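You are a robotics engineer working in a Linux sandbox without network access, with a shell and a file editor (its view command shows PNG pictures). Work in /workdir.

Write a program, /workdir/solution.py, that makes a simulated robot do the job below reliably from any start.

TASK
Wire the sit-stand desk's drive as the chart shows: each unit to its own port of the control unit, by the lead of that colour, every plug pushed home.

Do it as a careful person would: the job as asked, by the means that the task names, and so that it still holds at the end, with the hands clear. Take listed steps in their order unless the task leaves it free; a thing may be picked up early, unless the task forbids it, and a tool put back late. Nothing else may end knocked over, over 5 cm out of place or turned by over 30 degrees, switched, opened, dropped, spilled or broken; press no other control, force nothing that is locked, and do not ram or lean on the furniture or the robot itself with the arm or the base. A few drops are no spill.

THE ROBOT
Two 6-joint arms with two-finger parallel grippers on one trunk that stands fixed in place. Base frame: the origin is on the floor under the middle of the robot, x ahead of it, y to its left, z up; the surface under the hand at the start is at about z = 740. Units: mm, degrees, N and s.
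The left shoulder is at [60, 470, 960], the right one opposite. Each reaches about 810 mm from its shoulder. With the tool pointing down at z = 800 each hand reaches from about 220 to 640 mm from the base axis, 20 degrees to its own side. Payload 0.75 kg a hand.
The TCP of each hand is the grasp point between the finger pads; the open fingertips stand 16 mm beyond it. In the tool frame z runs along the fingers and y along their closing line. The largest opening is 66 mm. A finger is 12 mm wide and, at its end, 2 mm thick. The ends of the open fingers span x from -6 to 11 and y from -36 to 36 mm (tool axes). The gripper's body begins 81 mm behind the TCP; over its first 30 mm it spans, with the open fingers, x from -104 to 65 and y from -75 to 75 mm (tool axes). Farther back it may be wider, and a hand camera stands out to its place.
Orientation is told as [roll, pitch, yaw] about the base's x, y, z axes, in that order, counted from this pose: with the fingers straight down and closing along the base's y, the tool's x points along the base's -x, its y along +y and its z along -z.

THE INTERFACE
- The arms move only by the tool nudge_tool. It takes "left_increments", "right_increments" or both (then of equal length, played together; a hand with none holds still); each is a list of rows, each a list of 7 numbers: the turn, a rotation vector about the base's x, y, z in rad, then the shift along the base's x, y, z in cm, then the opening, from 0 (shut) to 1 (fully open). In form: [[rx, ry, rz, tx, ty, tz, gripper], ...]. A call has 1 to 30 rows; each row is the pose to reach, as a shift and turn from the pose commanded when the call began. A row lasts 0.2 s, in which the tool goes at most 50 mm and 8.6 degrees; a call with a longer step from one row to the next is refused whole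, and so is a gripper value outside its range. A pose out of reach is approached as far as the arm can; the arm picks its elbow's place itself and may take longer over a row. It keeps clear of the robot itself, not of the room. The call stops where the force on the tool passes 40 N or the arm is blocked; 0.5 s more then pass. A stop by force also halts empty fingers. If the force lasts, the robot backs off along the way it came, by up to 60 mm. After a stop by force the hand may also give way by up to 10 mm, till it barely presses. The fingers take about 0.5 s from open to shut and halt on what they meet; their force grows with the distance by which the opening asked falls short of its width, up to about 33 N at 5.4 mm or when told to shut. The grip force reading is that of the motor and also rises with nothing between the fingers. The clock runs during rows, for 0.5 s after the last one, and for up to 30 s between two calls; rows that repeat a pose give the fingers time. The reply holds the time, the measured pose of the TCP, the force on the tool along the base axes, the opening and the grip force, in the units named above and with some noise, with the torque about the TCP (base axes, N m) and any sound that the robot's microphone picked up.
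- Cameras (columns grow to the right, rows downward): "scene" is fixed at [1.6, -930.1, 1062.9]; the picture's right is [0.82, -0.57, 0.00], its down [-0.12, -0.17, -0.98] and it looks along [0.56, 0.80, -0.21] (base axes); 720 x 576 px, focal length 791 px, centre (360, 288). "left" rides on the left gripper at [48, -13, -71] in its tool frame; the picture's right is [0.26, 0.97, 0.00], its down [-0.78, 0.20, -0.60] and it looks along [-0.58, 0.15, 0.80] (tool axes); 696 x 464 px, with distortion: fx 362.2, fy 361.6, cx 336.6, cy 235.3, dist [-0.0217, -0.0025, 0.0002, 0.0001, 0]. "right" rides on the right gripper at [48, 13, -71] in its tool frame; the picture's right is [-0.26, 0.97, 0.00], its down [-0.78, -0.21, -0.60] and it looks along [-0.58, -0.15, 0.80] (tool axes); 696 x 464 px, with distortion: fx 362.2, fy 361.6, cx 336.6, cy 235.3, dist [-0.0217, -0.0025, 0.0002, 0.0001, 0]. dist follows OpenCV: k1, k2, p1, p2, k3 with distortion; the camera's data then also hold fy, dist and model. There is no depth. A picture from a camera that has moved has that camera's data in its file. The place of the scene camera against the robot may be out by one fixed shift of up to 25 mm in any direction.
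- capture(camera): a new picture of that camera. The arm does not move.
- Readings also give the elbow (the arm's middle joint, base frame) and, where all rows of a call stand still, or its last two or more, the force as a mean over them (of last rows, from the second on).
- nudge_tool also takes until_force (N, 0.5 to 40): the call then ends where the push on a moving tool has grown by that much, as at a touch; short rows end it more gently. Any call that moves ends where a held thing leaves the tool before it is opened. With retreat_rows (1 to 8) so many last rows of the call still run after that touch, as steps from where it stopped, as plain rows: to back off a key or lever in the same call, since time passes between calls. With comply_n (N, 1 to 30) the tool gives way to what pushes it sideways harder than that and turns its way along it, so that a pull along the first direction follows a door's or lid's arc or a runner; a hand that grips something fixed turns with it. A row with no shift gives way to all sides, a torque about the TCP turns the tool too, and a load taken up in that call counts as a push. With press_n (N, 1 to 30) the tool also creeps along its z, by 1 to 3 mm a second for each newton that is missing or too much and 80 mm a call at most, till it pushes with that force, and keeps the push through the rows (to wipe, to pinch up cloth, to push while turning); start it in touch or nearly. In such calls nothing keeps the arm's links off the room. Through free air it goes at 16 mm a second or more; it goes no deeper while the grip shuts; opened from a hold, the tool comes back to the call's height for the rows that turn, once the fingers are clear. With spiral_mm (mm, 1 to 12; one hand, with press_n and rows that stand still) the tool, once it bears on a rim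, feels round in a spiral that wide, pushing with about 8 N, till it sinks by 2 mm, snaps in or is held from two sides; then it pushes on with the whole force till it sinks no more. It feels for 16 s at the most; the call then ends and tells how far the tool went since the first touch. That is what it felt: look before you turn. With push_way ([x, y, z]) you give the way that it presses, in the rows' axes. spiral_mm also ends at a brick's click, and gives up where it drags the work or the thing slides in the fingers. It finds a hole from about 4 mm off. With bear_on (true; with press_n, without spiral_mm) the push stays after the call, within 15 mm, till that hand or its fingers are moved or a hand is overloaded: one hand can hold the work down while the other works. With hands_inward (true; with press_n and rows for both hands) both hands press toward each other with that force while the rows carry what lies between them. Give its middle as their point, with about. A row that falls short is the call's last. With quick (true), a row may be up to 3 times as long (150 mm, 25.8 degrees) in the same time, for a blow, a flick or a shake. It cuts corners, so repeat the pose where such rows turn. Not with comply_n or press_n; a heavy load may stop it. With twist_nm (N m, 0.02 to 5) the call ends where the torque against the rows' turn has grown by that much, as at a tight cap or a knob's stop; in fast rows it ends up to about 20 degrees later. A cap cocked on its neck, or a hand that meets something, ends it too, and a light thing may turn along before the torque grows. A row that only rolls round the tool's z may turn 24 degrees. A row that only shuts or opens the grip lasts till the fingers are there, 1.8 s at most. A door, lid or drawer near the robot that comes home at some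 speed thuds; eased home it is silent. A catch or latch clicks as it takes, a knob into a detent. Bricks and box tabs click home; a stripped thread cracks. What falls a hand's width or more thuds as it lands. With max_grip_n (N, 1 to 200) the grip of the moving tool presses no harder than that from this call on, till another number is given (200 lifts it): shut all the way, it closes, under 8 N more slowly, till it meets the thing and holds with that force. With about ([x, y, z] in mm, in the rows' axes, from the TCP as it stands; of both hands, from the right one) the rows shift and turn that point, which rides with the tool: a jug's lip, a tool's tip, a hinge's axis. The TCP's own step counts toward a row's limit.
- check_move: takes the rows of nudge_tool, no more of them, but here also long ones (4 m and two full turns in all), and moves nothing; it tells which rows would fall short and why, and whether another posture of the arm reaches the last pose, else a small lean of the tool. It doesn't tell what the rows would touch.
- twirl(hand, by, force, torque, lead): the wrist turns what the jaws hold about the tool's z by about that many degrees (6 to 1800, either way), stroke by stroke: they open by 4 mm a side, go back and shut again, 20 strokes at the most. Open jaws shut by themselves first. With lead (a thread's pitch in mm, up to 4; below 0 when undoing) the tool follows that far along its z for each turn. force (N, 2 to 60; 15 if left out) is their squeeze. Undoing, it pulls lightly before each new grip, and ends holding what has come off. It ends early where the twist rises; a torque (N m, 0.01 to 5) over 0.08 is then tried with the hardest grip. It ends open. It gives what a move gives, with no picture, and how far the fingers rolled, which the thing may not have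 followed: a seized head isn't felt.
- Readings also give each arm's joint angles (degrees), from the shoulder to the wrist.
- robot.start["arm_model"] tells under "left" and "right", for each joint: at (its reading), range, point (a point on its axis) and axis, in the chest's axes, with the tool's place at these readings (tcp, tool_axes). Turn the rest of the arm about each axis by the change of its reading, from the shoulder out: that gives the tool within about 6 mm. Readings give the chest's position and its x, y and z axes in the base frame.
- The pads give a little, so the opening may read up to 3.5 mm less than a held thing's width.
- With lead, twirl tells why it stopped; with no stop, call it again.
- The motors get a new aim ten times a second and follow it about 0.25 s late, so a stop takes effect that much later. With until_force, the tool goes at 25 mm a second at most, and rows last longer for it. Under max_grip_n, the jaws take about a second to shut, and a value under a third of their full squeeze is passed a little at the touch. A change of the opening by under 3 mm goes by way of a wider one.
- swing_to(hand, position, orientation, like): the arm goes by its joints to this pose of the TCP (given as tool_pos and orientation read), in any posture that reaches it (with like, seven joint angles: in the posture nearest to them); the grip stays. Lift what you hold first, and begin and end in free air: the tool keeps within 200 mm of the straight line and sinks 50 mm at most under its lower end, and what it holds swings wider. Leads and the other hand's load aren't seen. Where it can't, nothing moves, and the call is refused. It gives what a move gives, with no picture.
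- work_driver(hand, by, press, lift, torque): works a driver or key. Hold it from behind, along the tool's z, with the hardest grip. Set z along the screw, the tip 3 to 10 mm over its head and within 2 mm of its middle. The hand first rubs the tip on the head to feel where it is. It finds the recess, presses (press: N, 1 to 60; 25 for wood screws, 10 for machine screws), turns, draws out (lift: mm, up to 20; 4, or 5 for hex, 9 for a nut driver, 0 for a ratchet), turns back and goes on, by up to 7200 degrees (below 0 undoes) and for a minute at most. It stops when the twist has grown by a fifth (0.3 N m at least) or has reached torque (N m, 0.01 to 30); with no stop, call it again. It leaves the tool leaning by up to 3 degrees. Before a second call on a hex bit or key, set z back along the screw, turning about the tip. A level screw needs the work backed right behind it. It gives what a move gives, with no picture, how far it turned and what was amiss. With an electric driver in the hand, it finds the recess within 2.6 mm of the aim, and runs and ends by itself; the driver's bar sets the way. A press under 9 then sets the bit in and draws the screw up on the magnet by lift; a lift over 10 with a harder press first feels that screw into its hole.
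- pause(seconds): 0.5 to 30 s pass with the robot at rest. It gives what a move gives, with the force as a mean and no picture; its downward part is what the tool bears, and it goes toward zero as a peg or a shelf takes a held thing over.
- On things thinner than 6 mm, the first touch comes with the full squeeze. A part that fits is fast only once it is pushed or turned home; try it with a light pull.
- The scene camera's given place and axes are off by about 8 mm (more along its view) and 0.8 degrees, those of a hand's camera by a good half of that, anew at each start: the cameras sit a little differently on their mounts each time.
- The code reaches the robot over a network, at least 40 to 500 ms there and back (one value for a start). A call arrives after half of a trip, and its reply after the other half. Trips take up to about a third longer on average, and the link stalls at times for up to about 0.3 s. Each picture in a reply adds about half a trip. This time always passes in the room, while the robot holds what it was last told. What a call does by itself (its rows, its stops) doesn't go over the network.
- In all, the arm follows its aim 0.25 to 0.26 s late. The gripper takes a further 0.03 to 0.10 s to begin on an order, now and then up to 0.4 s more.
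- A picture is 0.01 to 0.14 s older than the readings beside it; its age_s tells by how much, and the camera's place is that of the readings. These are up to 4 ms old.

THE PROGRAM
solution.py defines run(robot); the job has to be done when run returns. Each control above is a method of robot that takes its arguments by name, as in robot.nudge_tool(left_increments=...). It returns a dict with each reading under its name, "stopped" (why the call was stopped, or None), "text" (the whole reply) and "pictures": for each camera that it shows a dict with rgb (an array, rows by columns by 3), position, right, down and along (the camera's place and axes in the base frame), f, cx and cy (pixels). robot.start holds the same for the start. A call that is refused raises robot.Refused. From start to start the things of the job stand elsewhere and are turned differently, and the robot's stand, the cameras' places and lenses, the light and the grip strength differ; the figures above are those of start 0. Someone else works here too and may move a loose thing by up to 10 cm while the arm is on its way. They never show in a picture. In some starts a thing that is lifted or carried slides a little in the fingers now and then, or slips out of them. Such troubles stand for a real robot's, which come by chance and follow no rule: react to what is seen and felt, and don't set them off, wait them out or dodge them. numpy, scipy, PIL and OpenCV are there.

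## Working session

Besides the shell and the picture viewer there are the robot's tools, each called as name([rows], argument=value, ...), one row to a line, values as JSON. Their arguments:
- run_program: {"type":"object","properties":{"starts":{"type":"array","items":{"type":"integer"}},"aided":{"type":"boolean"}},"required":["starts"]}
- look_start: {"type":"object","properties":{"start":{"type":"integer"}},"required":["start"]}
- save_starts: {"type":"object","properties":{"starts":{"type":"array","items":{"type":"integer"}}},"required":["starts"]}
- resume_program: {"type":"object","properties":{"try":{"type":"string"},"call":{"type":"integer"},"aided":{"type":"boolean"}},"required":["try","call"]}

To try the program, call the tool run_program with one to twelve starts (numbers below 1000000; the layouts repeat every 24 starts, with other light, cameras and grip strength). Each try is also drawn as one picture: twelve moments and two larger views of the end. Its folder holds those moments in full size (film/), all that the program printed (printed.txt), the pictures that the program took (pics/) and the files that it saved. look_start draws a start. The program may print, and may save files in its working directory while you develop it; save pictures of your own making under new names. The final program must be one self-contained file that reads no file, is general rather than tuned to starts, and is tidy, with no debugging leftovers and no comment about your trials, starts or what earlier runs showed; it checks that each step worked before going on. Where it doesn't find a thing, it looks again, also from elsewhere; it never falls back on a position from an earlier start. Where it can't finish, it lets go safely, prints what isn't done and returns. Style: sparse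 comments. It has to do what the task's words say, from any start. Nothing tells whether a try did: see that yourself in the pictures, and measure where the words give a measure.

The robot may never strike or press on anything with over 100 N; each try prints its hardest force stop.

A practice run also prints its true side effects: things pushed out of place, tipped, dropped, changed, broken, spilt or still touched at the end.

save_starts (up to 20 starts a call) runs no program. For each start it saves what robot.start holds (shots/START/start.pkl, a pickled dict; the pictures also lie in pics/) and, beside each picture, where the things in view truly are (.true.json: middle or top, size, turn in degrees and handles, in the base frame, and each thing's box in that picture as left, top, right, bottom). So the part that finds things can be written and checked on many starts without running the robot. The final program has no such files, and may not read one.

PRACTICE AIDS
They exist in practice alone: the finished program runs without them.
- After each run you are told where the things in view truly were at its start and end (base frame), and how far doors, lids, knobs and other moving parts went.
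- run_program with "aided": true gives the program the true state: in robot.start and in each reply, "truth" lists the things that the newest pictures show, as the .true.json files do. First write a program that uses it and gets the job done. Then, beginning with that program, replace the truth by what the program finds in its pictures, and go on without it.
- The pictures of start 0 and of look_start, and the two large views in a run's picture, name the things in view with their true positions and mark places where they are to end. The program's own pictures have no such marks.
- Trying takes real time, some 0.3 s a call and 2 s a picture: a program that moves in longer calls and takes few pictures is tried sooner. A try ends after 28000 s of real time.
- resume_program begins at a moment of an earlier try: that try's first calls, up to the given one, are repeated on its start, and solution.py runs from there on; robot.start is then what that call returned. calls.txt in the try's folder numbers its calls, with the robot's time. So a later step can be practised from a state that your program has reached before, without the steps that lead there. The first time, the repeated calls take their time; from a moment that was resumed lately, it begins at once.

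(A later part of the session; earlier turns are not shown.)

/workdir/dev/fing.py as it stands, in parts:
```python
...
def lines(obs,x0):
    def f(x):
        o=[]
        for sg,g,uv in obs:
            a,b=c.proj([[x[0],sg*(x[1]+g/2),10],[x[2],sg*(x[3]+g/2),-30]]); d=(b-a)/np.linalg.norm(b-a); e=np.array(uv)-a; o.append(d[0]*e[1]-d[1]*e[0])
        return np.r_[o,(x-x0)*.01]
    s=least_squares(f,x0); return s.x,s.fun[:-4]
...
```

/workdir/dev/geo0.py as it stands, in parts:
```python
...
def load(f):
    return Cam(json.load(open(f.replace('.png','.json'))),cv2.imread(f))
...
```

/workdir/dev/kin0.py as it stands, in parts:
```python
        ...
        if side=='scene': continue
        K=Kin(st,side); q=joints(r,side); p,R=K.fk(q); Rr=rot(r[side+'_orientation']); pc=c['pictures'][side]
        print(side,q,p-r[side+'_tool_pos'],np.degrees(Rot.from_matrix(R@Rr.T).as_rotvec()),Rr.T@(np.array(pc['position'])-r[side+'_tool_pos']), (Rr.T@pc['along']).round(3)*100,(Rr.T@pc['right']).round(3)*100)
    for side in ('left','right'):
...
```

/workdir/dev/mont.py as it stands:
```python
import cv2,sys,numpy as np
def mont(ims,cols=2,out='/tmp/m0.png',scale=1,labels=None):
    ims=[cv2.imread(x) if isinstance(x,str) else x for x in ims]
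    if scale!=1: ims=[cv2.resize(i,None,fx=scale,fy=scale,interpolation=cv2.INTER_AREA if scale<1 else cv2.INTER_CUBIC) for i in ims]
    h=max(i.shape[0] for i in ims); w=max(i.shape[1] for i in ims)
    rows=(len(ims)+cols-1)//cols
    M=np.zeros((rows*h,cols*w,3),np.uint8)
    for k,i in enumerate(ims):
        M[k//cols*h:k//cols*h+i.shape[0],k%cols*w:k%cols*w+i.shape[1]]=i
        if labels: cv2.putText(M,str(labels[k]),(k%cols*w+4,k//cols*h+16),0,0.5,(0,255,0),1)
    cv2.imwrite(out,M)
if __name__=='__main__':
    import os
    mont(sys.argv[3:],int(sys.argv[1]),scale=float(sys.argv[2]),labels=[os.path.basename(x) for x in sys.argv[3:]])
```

View /tmp/m0.png

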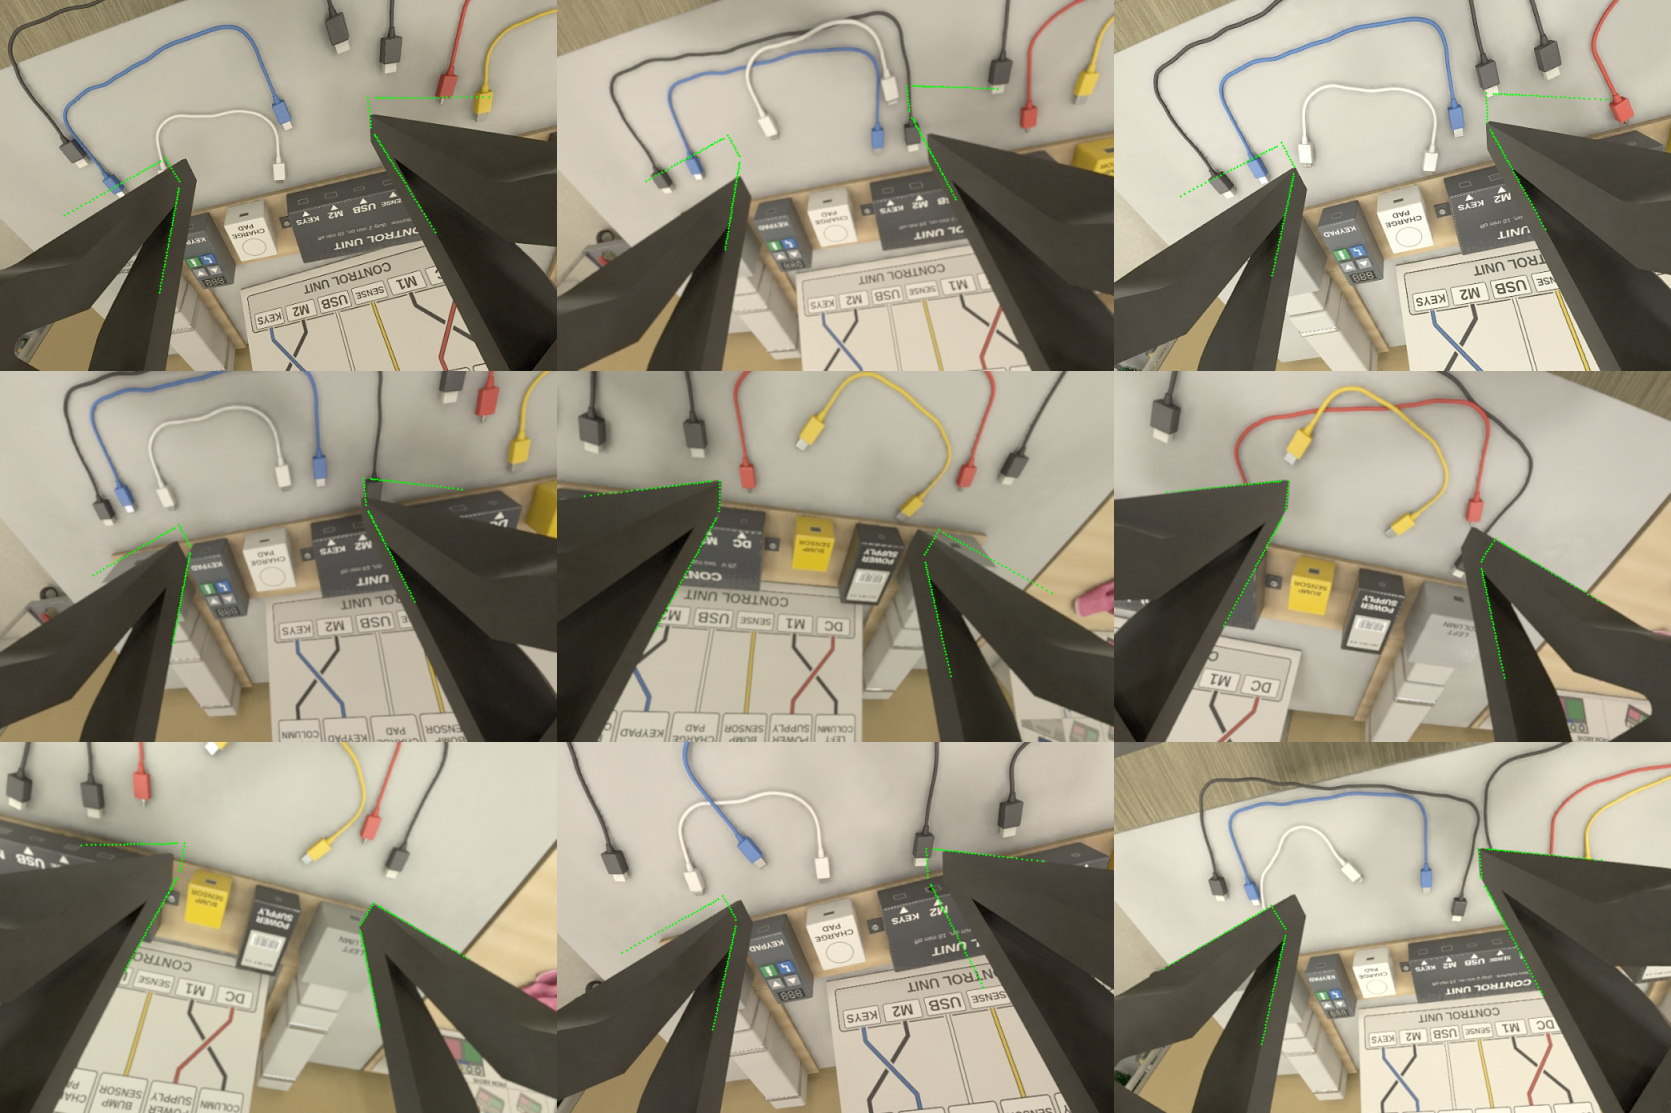

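```bash
cd /workdir; mkdir -p src; cat > src/p1_geometry.py <<'EOF'
"""Wires the sit-stand desk's drive: six leads, twelve plugs.

Places are kept in the frame of the board that carries the units: its origin is on the table
under the middle of the control unit's front, x runs into the units, y to the left, z up.
Poses are 4 x 4 matrices in mm; a twist is a shift in mm and a rotation vector in degrees.
"""
import cv2
import numpy as np
from scipy.spatial.transform import Rotation

DOWN = np.diag([-1.0, 1.0, -1.0])
SOCKET_Z = 42.0

# name: middle y, half width, top z, depth, shade
UNITS = {
    "control unit": (0, 124.8, 59.7, 109.4, "dark"),
    "left column": (390, 47.5, 82.1, 99.7, "pale"),
    "power supply": (280, 32.0, 57.5, 124.7, "dark"),
    "bump sensor": (190, 25.0, 58.2, 59.2, "yellow"),
    "charge pad": (-190, 31.1, 58.0, 79.7, "pale"),
    "keypad": (-280, 28.9, 57.4, 129.1, "dark"),
    "right column": (-390, 47.5, 82.1, 99.7, "pale"),
}

# unit, colour of its lead, port of the control unit, y of that port
CHART = [
    ("left column", "black", "M1", 60),
    ("power supply", "red", "DC", 100),
    ("bump sensor", "yellow", "SENSE", 20),
    ("charge pad", "white", "USB", -20),
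    ("keypad", "blue", "KEYS", -100),
    ("right column", "black", "M2", -60),
]

# colour: body (length, width, height), tip (length, width, height), half size of the socket's rim
PLUGS = {
    "black": ((28, 20, 16), (10, 14, 9.5), (7.92, 5.63)),
    "red": ((28, 17, 13), (9, 5.5, 5.5), (3.43, 3.43)),
    "yellow": ((28, 17, 13), (12, 12, 8), (6.9, 4.95)),
    "blue": ((28, 17, 13), (12, 12, 8), (6.9, 4.95)),
    "white": ((28, 17, 13), (12, 12, 4.5), (7.01, 3.22)),
}
BOOT = (11.0, 4.2, 3.0)


def pose(place=(0, 0, 0), axes=np.eye(3)):
    axes = np.asarray(axes, float)
    out = np.zeros(np.broadcast_shapes(axes.shape[:-2], np.shape(place)[:-1]) + (4, 4))
    out[..., :3, :3], out[..., :3, 3], out[..., 3, 3] = axes, place, 1
    return out


def euler(roll=0.0, pitch=0.0, yaw=0.0):
    return Rotation.from_euler("xyz", [roll, pitch, yaw], degrees=True).as_matrix()


def angles(at):
    return Rotation.from_matrix(at[:3, :3]).as_euler("xyz", degrees=True)


def inv(at):
    back = np.swapaxes(at[..., :3, :3], -1, -2)
    return pose(-(back @ at[..., :3, 3:])[..., 0], back)


def exp(twist):
    twist = np.asarray(twist, float)
    turn = Rotation.from_rotvec(np.radians(twist[..., 3:]).reshape(-1, 3)).as_matrix()
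    return pose(twist[..., :3], turn.reshape(twist.shape[:-1] + (3, 3)))


def log(at):
    turn = Rotation.from_matrix(at[..., :3, :3].reshape(-1, 3, 3)).as_rotvec(degrees=True)
    return np.concatenate([at[..., :3, 3], turn.reshape(at.shape[:-2] + (3,))], -1)


def adjoint(at):
    axes, (x, y, z) = at[:3, :3], np.radians(at[:3, 3])
    lever = np.array([[0, -z, y], [z, 0, -x], [-y, x, 0]])
    return np.block([[axes, lever @ axes], [np.zeros((3, 3)), axes]])


def apply(at, points):
    return np.asarray(points, float) @ np.swapaxes(at[..., :3, :3], -1, -2) + (
        at[..., None, :3, 3] if at.ndim > 2 else at[:3, 3])


def shifted(at, x=0.0, y=0.0, z=0.0):
    return pose((x, y, z)) @ at


def unit(v):
    return v / (np.linalg.norm(v, axis=-1, keepdims=True) + 1e-9)


def spread(*sigmas):
    return np.diag(np.square(np.array(sigmas, float)))


def corners(low, high):
    return np.array([(x, y, z) for x in (low[0], high[0]) for y in (low[1], high[1]) for z in (low[2], high[2])], float)


STEP, RIM, OUTLINE = 0, 1, 2


class Shape:
    """Sample points on the edges of rounded boxes, rods and drawn lines."""

    def __init__(self):
        self.rows, self.solids = np.zeros((0, 16)), np.zeros((0, 2, 3))

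    def add(self, points, along, u=(0, 0, 0), v=(0, 0, 0), radius=0.0, side=0, kind=STEP, weight=1.0):
        rows = np.zeros((len(points), 16))
        rows[:, :3], rows[:, 3:6], rows[:, 6:9], rows[:, 9:12] = points, along, u, v
        rows[:, 12], rows[:, 13:] = radius, (side, kind, weight)
        self.rows = np.vstack([self.rows, rows])

    def solid(self, low, high, inset):
        self.solids = np.concatenate([self.solids, [[np.add(low, inset), np.subtract(high, inset)]]])

    def line(self, a, b, count, **how):
        a, b = np.array(a, float), np.array(b, float)
        self.add(a + (np.arange(count)[:, None] + 0.5) / count * (b - a), unit(b - a), **how)

    def box(self, low, high, radius, counts, **how):
        inner, axes = np.array([np.add(low, radius), np.subtract(high, radius)], float), np.eye(3)
        for k, i, j in ((0, 1, 2), (1, 0, 2), (2, 0, 1)):
            for si, sj in ((0, 0), (0, 1), (1, 0), (1, 1)):
                ends = inner.copy()
                ends[:, i], ends[:, j] = inner[si, i], inner[sj, j]
                self.line(*ends, counts[k], u=axes[i] * (2 * si - 1), v=axes[j] * (2 * sj - 1), radius=radius, **how)
        self.solid(low, high, 0.5 * radius + 0.05)

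    def rod(self, x0, x1, r0, r1, count, **how):
        radius = r0 + (np.arange(count) + 0.5) / count * (r1 - r0)
        for side in (-1, 1):
            self.line((x0, 0, 0), (x1, 0, 0), count, radius=radius, side=side, **how)

    def edges(self, eye):
        """What shows from the eye: points, directions, outward normals, kinds, weights, row numbers."""
        base, along, u, v = (self.rows[:, k:k + 3] for k in (0, 3, 6, 9))
        radius, side, kind, weight = self.rows[:, 12:].T
        sight = eye - base
        a, b = (sight * u).sum(1), (sight * v).sum(1)
        rounded = np.abs(v).sum(1) > 0
        crease = rounded & (a > 0) & (b > 0)
        out = unit(np.where(crease[:, None], u + v, np.abs(b)[:, None] * u + np.abs(a)[:, None] * v))
        out = np.where(side[:, None] != 0, side[:, None] * unit(np.cross(along, sight)), out)
        points = base + radius[:, None] * out
        ray = eye - points
        ray[np.abs(ray) < 1e-9] = 1e-9
        hits = (self.solids[None] - points[:, None, None]) / ray[:, None, None]
        enter, leave = hits.min(2).max(2), hits.max(2).min(2)
        hidden = ((enter < leave) & (leave > 0) & (enter < 1)).any(1) | (rounded & (a < 0) & (b < 0))
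        keep = np.nonzero(~hidden)[0]
        kind, weight = np.where(crease, STEP, kind), np.where(crease, 0.15, 1) * weight
        return points[keep], along[keep], out[keep], kind[keep], weight[keep], keep


def sockets():
    """Every socket: its name, its y, the colour of its lead and the unit that has it."""
    for name, colour, port, y in CHART:
        yield port, y, colour, "control unit"
        yield name, UNITS[name][0], colour, name


def board_shape():
    shape = Shape()
    shape.solid((-2, -460, -5), (120, 460, 12), 0.6)
    shape.line((-2.0, -457, 0.8), (-2.0, 457, 0.8), 180)
    shape.line((-2.1, -457, 10.6), (-2.1, 457, 10.6), 180, weight=0.2)
    for y in (-459.5, 459.5):
        shape.line((2, y, 11.8), (110, y, 11.8), 20, weight=0.5)
    for y, half, top, depth, _ in UNITS.values():
        counts = [int(size / 4) - 1 for size in (depth, 2 * half, top - 12)]
        shape.box((0, y - half, 12), (depth, y + half, top), 3.3, counts)
    for _, y, colour, owner in sockets():
        dark = UNITS[owner][4] == "dark"
        w, h = np.array(PLUGS[colour][2]) - (0 if dark else 0.43)
        how = dict(kind=RIM if dark else STEP, weight=2.0)
        if colour == "red":
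            c, s = np.cos(np.arange(16) * np.pi / 8), np.sin(np.arange(16) * np.pi / 8)
            shape.add(np.c_[0 * c, y + w * c, SOCKET_Z + w * s], np.c_[0 * c, -s, c], **how)
            continue
        for k in (-1, 1):
            shape.line((0, y - w + 1, SOCKET_Z + k * h), (0, y + w - 1, SOCKET_Z + k * h), 6, **how)
            shape.line((0, y + k * w, SOCKET_Z - h + 1), (0, y + k * w, SOCKET_Z + h - 1), 4, **how)
    return shape


def board_patches():
    """Points on the faces of the board and units, with the faces' normals and shades."""
    found = []

    def face(origin, a, b, normal, shade):
        i, j = np.meshgrid(*[(np.arange(n) + 0.5) / n for n in (max(1, round(np.linalg.norm(e) / 9)) for e in (a, b))])
        found.extend((origin + s * np.array(a) + t * np.array(b), normal, shade) for s, t in zip(i.ravel(), j.ravel()))

    face((-2, -460, 0), (0, 920, 0), (0, 0, 12), (-1, 0, 0), "wood")
    face((0, -460, 12), (0, 920, 0), (54, 0, 0), (0, 0, 1), "wood")
    face((-22, -480, 0), (0, 960, 0), (18, 0, 0), (0, 0, 1), "pale")
    for y, half, top, depth, shade in UNITS.values():
        face((0, y - half, 12), (0, 2 * half, 0), (0, 0, top - 12), (-1, 0, 0), shade)
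        face((0, y - half, top), (0, 2 * half, 0), (54, 0, 0), (0, 0, 1), shade)
    return [np.array(column) for column in zip(*found)]


def plug_shape(colour):
    """The plug's frame: origin in the middle of the body's front, x along the tip, z up."""
    (length, width, height), (tip, tip_w, tip_h), _ = PLUGS[colour]
    shape = Shape()
    shape.box((-length, -width / 2, -height / 2), (0, width / 2, height / 2), 1.5, (12, 10, 6), kind=OUTLINE)
    shape.rod(-length - BOOT[0], -length, BOOT[2], BOOT[1], 6, kind=OUTLINE, weight=0.6)
    shape.solid((-length - 25, -3.6, -3.6), (-length, 3.6, 3.6), 0)
    shape.rows = shape.rows[~((shape.rows[:, 13] == 0) & (shape.rows[:, 0] < -length))]
    if colour == "red":
        shape.rod(0, tip - 2, tip_w / 2, tip_w / 2, 4, weight=0.4)
    else:
        shape.box((-1, -tip_w / 2, -tip_h / 2), (tip, tip_w / 2, tip_h / 2), 0.4, (5, 6, 3), weight=0.5)
    return shape


def plug_hull(colour):
    (length, width, height), (tip, tip_w, tip_h), _ = PLUGS[colour]
    return [corners((-length, -width / 2, -height / 2), (0, width / 2, height / 2)),
            corners((0, -tip_w / 2, -tip_h / 2), (tip, tip_w / 2, tip_h / 2)),
            corners((-length - 25, -4, -4), (-length, 4, 4))]


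# Outline of a finger in tool axes, y counted from its pad: back edge, end, front edge.
FINGER = np.array([(17.2, 15.6, -20), (9.8, 1.4, 14.8), (11.6, 0.1, 13.5), (0.6, 0.0, 13.0), (-12.2, 3.4, -25)])
FINGERTIP = np.array([6.0, 0.0, 14.0])


def finger_shape(gap):
    shape = Shape()
    for side in (-1, 1):
        p = (FINGER + (0, gap / 2, 0)) * (1, side, 1)
        for a, b, count in ((p[0], p[1], 30), (p[2], p[3], 10), (p[3], p[4], 40)):
            shape.line(a + 0.05 * (b - a), b - 0.05 * (b - a), count, side=side, kind=OUTLINE)
    return shape


def finger_hulls(gap):
    blade = np.vstack([FINGER, [(20, 21, -33), (-24, 6.5, -60), (-10, 30, -60), (18, 5, -33)]])
    knuckle = corners((-10, 7, -62), (14, 30, -34)).tolist() + corners((14, 7, -62), (27, 30, -41)).tolist()
    return [(np.array(part) + (0, gap / 2, 0)) * (1, side, 1) for side in (-1, 1) for part in (blade, knuckle)]


BOARD, PATCHES = board_shape(), board_patches()
PLUG_SHAPES = {colour: plug_shape(colour) for colour in PLUGS}
EOF
cat > src/p2_vision.py <<'EOF'


# How each colour stands out from the table, as weights on the square roots of red, green and blue.
TINTS = {
    "black": (-0.6, -0.6, -0.6),
    "white": (1.6, 1.6, 1.6),
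    "red": (2.6, -2.6, 0.0),
    "yellow": (1.0, 1.0, -2.0),
    "blue": (-2.6, 0.0, 2.6),
}


def ramp(x, low, high):
    return np.clip((x - low) / (high - low), 0, 1)


class Picture:
    def __init__(self, shot):
        self.rgb = np.asarray(shot["rgb"])
        self.size = np.array(self.rgb.shape[1::-1])
        self.focal = np.array([shot["f"], shot.get("fy", shot["f"])])
        self.centre = np.array([shot["cx"], shot["cy"]])
        self.dist = np.array(shot.get("dist", np.zeros(5)), float)
        axes = Rotation.from_matrix(np.array([shot["right"], shot["down"], shot["along"]], float).T).as_matrix()
        self.read = pose(shot["position"], axes)
        self.covered = np.zeros(self.rgb.shape[:2], np.uint8)
        self.camera = None
        self.balance(np.percentile(self.rgb[:120].reshape(-1, 3), 70, axis=0))

    def balance(self, table):
        self.tone = cv2.GaussianBlur(np.sqrt(self.rgb / table).astype(np.float32), (0, 0), 0.7)

    def project(self, points):
        xy = points[..., :2] / np.maximum(points[..., 2:], 5)
        x, y = xy[..., 0], xy[..., 1]
        k1, k2, p1, p2, k3 = self.dist
        r = np.minimum(x * x + y * y, 2.5)
        scale = 1 + r * (k1 + r * (k2 + r * k3))
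        bent = np.stack([x * scale + 2 * p1 * x * y + p2 * (r + 2 * x * x),
                         y * scale + p1 * (r + 2 * y * y) + 2 * p2 * x * y], -1)
        return bent * self.focal + self.centre

    def sample(self, image, uv):
        flat = uv.reshape(-1, uv.shape[-2], 2).astype(np.float32)
        got = cv2.remap(image, flat, None, cv2.INTER_LINEAR, borderMode=cv2.BORDER_REPLICATE)
        return got.reshape(uv.shape[:-1] + image.shape[2:])

    def shows(self, uv, covered=None):
        inside = ((uv > 2) & (uv < self.size - 3)).all(-1)
        u, v = np.moveaxis(np.clip(uv, 0, self.size - 1).astype(int), -1, 0)
        return inside & ((self.covered if covered is None else covered)[v, u] == 0)

    def silhouette(self, at, hulls, margin):
        mask = np.zeros_like(self.covered)
        for hull in hulls:
            points = apply(at, hull)
            if (points[:, 2] > 10).any():
                outline = cv2.convexHull(np.clip(self.project(points), -4000, 4000).astype(np.int32))
                cv2.fillConvexPoly(mask, outline, 1)
        kernel = cv2.getStructuringElement(cv2.MORPH_ELLIPSE, (2 * abs(margin) + 1,) * 2)
        return (cv2.dilate if margin > 0 else cv2.erode)(mask, kernel)

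    def tint(self, colour):
        return self.tone @ np.array(TINTS[colour], np.float32)

    def shades(self):
        red, green, blue = np.moveaxis(self.tone, -1, 0)
        light = green + 0.02
        warm = (red - blue) / light
        plain = 1 - ramp(np.abs(warm), 0.1, 0.2)
        return {
            "wood": ramp(warm, 0.12, 0.22) * (1 - ramp(warm, 0.5, 0.62)) * ramp(light, 0.35, 0.5),
            "yellow": ramp(warm, 0.5, 0.62) * ramp(light, 0.45, 0.6) * (1 - ramp(red / light, 1.3, 1.45)),
            "dark": 1 - ramp(light, 0.58, 0.72),
            "pale": plain * ramp(light, 0.58, 0.72),
        }


class Fit:
    """A shape's pose in the camera's frame, fitted to the edges in one picture."""

    def __init__(self, picture, shape, prior, cov, colour=None, covered=None, farthest=520):
        self.picture, self.shape, self.prior, self.cov = picture, shape, prior, cov
        self.colour, self.covered, self.farthest = colour, covered, farthest
        self.at, self.info, self.share, self.count, self.score = prior, np.zeros((6, 6)), 0.0, 0, 0.0

    def visible(self):
        points, along, out, kind, weight, rows = self.shape.edges(inv(self.at)[:3, 3])
        seen = apply(self.at, points)
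        uv = self.picture.project(seen)
        ok = self.picture.shows(uv, self.covered) & (seen[:, 2] > 25) & (np.linalg.norm(seen, axis=1) < self.farthest)
        run = unit(self.picture.project(apply(self.at, points + 0.2 * along)) - uv)
        normal = run[:, ::-1] * (-1, 1)
        outward = ((self.picture.project(apply(self.at, points + 0.2 * out)) - uv) * normal).sum(1)
        normal *= np.where(outward < 0, -1, 1)[:, None]
        return [x[ok] for x in (points, uv, run, normal, kind, weight, rows)]

    def search(self, score, levels, count=500, cov=None):
        """Narrowing random search; score(poses, level) rates many poses at once."""
        random = np.random.default_rng(0)
        root = np.linalg.cholesky(self.cov if cov is None else cov)
        start, best = self.at, np.zeros((1, 6))
        for n, level in enumerate(levels):
            if n == 0:
                trials = random.normal(size=(3 * count, 6))
            else:
                scatter = np.linalg.cholesky(np.cov(best.T) * 0.3 + np.eye(6) * (0.3 * 0.6 ** n) ** 2)
                trials = best[random.integers(len(best), size=count)] + random.normal(size=(count, 6)) @ scatter.T
            trials = np.vstack([best, trials])
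            rating = score(start @ exp(trials @ root.T), level) - 0.003 * (trials ** 2).sum(1)
            order = np.argsort(-rating)[:20]
            best, self.score = trials[order], rating[order[0]]
        self.at = start @ exp(root @ best[0])
        return self

    def search_outline(self, levels, count=400, cov=None, cap=0.35):
        points, _, _, normal, kind, weight, _ = self.visible()
        points, normal, weight = (x[kind == OUTLINE] for x in (points, normal, weight))
        if len(points) < 10:
            return self
        tint = self.picture.tint(self.colour)
        blurred = {level: cv2.GaussianBlur(tint, (0, 0), 0.5 * level) for level in set(levels)}

        def score(poses, level):
            uv = self.picture.project(apply(poses, points))
            inner, outer = (self.picture.sample(blurred[level], uv + k * level * normal) for k in (-1, 1))
            rise = np.tanh((inner - outer) / cap) * self.picture.shows(uv, self.covered)
            return rise @ weight / weight.sum()

        return self.search(score, levels, count, cov)

    def match(self, reach):
        points, uv, run, normal, kind, weight, rows = self.visible()
        if len(points) == 0:
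            return points, uv, normal, weight, rows
        steps = np.arange(-reach - 2, reach + 2.1, 0.5)
        line = uv[:, None] + steps[:, None] * normal[:, None]
        tone = sum(self.picture.sample(self.picture.tone, line + k * run[:, None]) for k in (-1.3, 0, 1.3)) / 3
        change = tone[:, 2:-6] - tone[:, 6:-2]
        strength = np.linalg.norm(change, axis=2)
        if self.colour:
            signed = change @ unit(np.array(TINTS[self.colour]))
            strength = np.where(kind[:, None] == OUTLINE, np.maximum(signed, 0.4 * strength), strength)
        before, after = tone[:, :-8], tone[:, 8:]
        ridge = 3 * (tone[:, 4:-4] - 0.5 * np.maximum(before, after) - 0.25 * (before + after)).mean(2)
        strength, steps = np.where(kind[:, None] == RIM, ridge, strength), steps[4:-4]
        left, middle, right = strength[:, :-2], strength[:, 1:-1], strength[:, 2:]
        peaks = np.where((middle >= left) & (middle > right), np.maximum(middle, 0), 0)
        k = np.argmax(np.sqrt(peaks) * np.exp(-0.5 * (steps[1:-1] / (0.9 * reach)) ** 2), axis=1)
        left, middle, right, peak = (x[np.arange(len(k)), k] for x in (left, middle, right, peaks))
        offset = steps[k + 1] + 0.25 * np.clip((left - right) / np.minimum(left - 2 * middle + right, -1e-6), -2, 2)
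        return points, uv + offset[:, None] * normal, normal, weight * ramp(peak, 0.015, 0.07), rows

    def refine(self, reaches):
        stiff = np.linalg.inv(self.cov)
        nudges = exp(0.01 * np.eye(6))
        for reach in reaches:
            points, target, normal, weight, self.rows = self.match(reach)
            self.count = len(points)
            if self.count < 8:
                self.info, self.share = np.zeros((6, 6)), 0.0
                break
            for _ in range(3):
                uv = self.picture.project(apply(self.at, points))
                slope = ((self.picture.project(apply(self.at @ nudges, points)) - uv) * normal).sum(2).T / 0.01
                self.miss = ((target - uv) * normal).sum(1)
                trust = weight / (1 + (self.miss / max(0.3 * reach, 0.7)) ** 2) * min(1, 3 / reach)
                self.info = slope.T @ (slope * trust[:, None])
                pull = slope.T @ (trust * self.miss) + stiff @ log(inv(self.at) @ self.prior)
                self.at = self.at @ exp(np.linalg.solve(self.info + stiff, pull))
            self.good = (np.abs(self.miss) < 1.0) & (weight > 0)
            full = self.shape.rows[self.rows, 15] * np.where(weight > 0, 1, 1)
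            self.share = float((np.minimum(weight / 0.15, full) * self.good).sum() / full.sum())
        return self

    def strain(self):
        """How far the fit has left its prior, in standard deviations."""
        away = log(inv(self.prior) @ self.at)
        return float(np.sqrt(away @ np.linalg.solve(self.cov, away)))
EOF
cat > dev/lib.py <<'EOF'
import glob,os,sys,json,pickle
for f in sorted(glob.glob('/workdir/src/p*.py')): exec(compile(open(f).read(),f,'exec'))
sys.path.insert(0,'/workdir/dev')
from mont import mont
np.set_printoptions(suppress=True,precision=2,linewidth=200)
def shot(f):
    d=json.load(open(f.replace('.png','.json'))); d['rgb']=cv2.imread(f)[...,::-1].copy(); return d
def canvas(pic,gamma=.7): return np.ascontiguousarray((255*(pic.rgb[...,::-1]/255.)**gamma).astype(np.uint8))
def overlay(im,fit,col=(0,255,0),s=1):
    for u in fit.visible()[1]: cv2.circle(im,tuple(np.round((u+.5)*s-.5).astype(int)),1,col,-1) if s>1 else cv2.rectangle(im,tuple(np.round(u).astype(int)),tuple(np.round(u).astype(int)+[1,0]),col)
    return im
def outline(im,mask,col=(255,0,255)):
    cv2.drawContours(im,cv2.findContours(mask,cv2.RETR_LIST,cv2.CHAIN_APPROX_NONE)[0],-1,col,1); return im
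def toolpose(r,side): return pose(r[side+'_tool_pos'],euler(*r[side+'_orientation'])@DOWN)
EOF
cat > dev/t_fing.py <<'EOF'
exec(open('/workdir/dev/lib.py').read())
import time
ims=[];A={'left':[],'right':[]}
for i in range(24):
    st=pickle.load(open(f'shots/{i}/start.pkl','rb'))
    for side in A:
        t=time.time()
        pic=Picture(st['pictures'][side]); given=inv(toolpose(st,side))@pic.read
        Ad=adjoint(given); cov=Ad@spread(3,3,4,1,1,1)@Ad.T
        f=Fit(pic,finger_shape(st[side+'_finger_gap']),inv(given),cov,'black')
        f.search_outline((12,8,6,4,3,2),cap=.15).refine((4,3,2,2))
        d=log(inv(given)@inv(f.at)); A[side].append(d)
        print(i,side,d,round(f.score,2),round(f.share,2),round(np.median(np.abs(f.miss)),2),round(time.time()-t,2))
        if i in(4,6,8,12,15,19): ims.append(outline(overlay(canvas(pic),f),pic.silhouette(f.at,finger_hulls(66),3)))
for s in A: print(s,np.mean(A[s],0),np.std(A[s],0))
mont(ims,3,scale=.8)
EOF
python3 dev/t_fing.py
```

```text
0 left [-0.62  2.21 -0.44  0.3  -0.39 -0.76] 0.89 0.91 0.13 0.27
0 right [-1.86 -0.77 -5.05 -0.2   0.32 -0.12] 0.71 0.87 0.23 0.24
1 left [-0.06  3.9  -2.42  0.06 -0.22 -0.38] 0.75 0.86 0.18 0.25
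1 right [-3.07 -1.95  0.63 -0.28  0.24 -0.66] 0.83 0.89 0.19 0.27
2 left [-2.01  1.22 -0.19 -0.02  0.12 -0.72] 0.93 0.94 0.12 0.25
2 right [-2.69  1.1  -8.88 -0.11 -0.02  0.03] 0.84 0.96 0.12 0.24
3 left [-0.56 -3.87 -3.39  0.11 -0.03  0.07] 0.9 0.95 0.11 0.24
3 right [ 4.37  1.21 -1.58  0.14 -1.49  0.96] 0.72 0.79 0.17 0.23
4 left [-0.6   3.74 -5.98  0.    0.27 -0.35] 0.89 0.95 0.12 0.24
4 right [-1.43 -6.09 -8.26  0.17  0.13 -0.17] 0.73 0.81 0.19 0.23
5 left [-1.38 -1.16 -1.34  0.11  0.13  0.15] 0.88 0.94 0.15 0.24
5 right [-1.85  0.13 -0.41  0.29 -0.07 -0.27] 0.8 0.91 0.15 0.23
6 left [-0.29 -2.76 -1.57  0.02  0.13 -0.46] 0.76 0.83 0.14 0.25
6 right [ 0.63 -3.93  1.71  0.17  0.17  0.39] 0.74 0.87 0.17 0.23
7 left [ 0.44 -1.9   3.06  0.26 -0.09  0.05] 0.81 0.93 0.17 0.24
7 right [-4.19  1.11 -2.11  0.03 -0.65  0.41] 0.7 0.91 0.12 0.23
8 left [-0.89  1.71 -0.41 -1.07  0.25  0.16] 0.91 0.94 0.12 0.23
8 right [-3.36 -1.66 -8.86 -0.37  0.29 -0.14] 0.69 0.97 0.13 0.23
9 left [-0.09 -2.57 -3.63  0.51 -0.39  0.19] 0.79 0.89 0.17 0.27
9 right [ 0.41 -0.29  4.98  0.23 -0.08  0.38] 0.85 0.87 0.13 0.32
10 left [ 0.11 -0.89  2.35 -0.39 -0.1  -0.02] 0.89 0.91 0.12 0.24
10 right [ 1.19 -3.56  3.67  0.05  0.23 -0.21] 0.83 0.85 0.18 0.28
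11 left [ 0.82  1.9  -5.1  -0.16  0.3  -0.07] 0.86 0.91 0.15 0.32
11 right [-2.29  2.13 -0.82 -0.47  0.06  0.21] 0.8 0.86 0.2 0.29
12 left [ 2.38 -1.19 -2.99 -0.33  0.21 -0.07] 0.9 0.94 0.14 0.24
12 right [-3.23  0.35 -6.36 -0.14  0.17  0.16] 0.91 0.96 0.11 0.25
13 left [-0.47  4.95 -1.25 -0.41 -0.18  0.08] 0.82 0.89 0.16 0.23
13 right [ 1.55  1.92  2.99 -0.47  0.34  0.17] 0.82 0.85 0.2 0.32
14 left [ 2.27  0.56 -9.82  0.07  0.28 -0.31] 0.81 0.94 0.12 0.24
14 right [ 2.66 -3.28 -2.8   0.09  0.41  0.74] 0.8 0.9 0.11 0.24
15 left [-2.54 -0.36  2.14 -0.45 -0.21  0.06] 0.93 0.93 0.12 0.24
15 right [-3.97 -7.13 -8.06  0.35 -0.02 -0.29] 0.85 0.92 0.11 0.24
16 left [ 0.18  0.35  1.34  0.05 -1.04  0.76] 0.81 0.91 0.12 0.23
16 right [-5.38 -1.59  0.25 -0.43 -0.5  -0.13] 0.82 0.93 0.16 0.23
17 left [-3.32  4.79 -0.57 -0.56 -0.02 -0.06] 0.92 0.91 0.13 0.25
17 right [-0.68 -3.83 -1.91 -0.36  0.03  0.35] 0.87 0.89 0.13 0.24
18 left [ 1.05  1.23 -2.96 -0.64 -0.36 -0.27] 0.91 0.94 0.14 0.23
18 right [ 2.87 -3.39 -0.73  0.32 -0.38 -0.19] 0.87 0.92 0.17 0.24
19 left [ 5.97 -4.43 -5.21  0.25  0.2   0.15] 0.89 0.92 0.14 0.23
19 right [-3.33 -5.47 -5.34 -0.09 -0.34  0.06] 0.84 0.93 0.13 0.24
20 left [ 1.29 -1.47  4.84 -0.35  0.26  0.27] 0.86 0.89 0.17 0.24
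20 right [ 3.52 -1.29 -5.78 -0.08  0.13  0.24] 0.78 0.92 0.15 0.24
21 left [ 1.58 -0.46 -2.69 -0.27  0.53 -0.19] 0.85 0.91 0.15 0.24
21 right [  0.53  -2.36 -12.04   0.23   0.44  -0.57] 0.81 0.92 0.14 0.24
22 left [ 1.35  2.   -1.51 -0.1  -1.22  0.74] 0.82 0.9 0.12 0.38
22 right [-0.38  5.42 -5.15 -0.48  0.46  0.62] 0.9 0.97 0.14 0.42
23 left [ 0.41 -0.64 -5.11  0.3  -0.97  0.54] 0.89 0.9 0.12 0.24
23 right [-3.72 -0.57 -6.77  0.11  0.08 -0.28] 0.89 0.97 0.11 0.24
left [ 0.21  0.29 -1.79 -0.11 -0.11 -0.02] [1.82 2.52 3.19 0.35 0.44 0.38]
right [-0.99 -1.41 -3.19 -0.05 -0.    0.07] [2.65 2.84 4.38 0.27 0.42 0.39]
```

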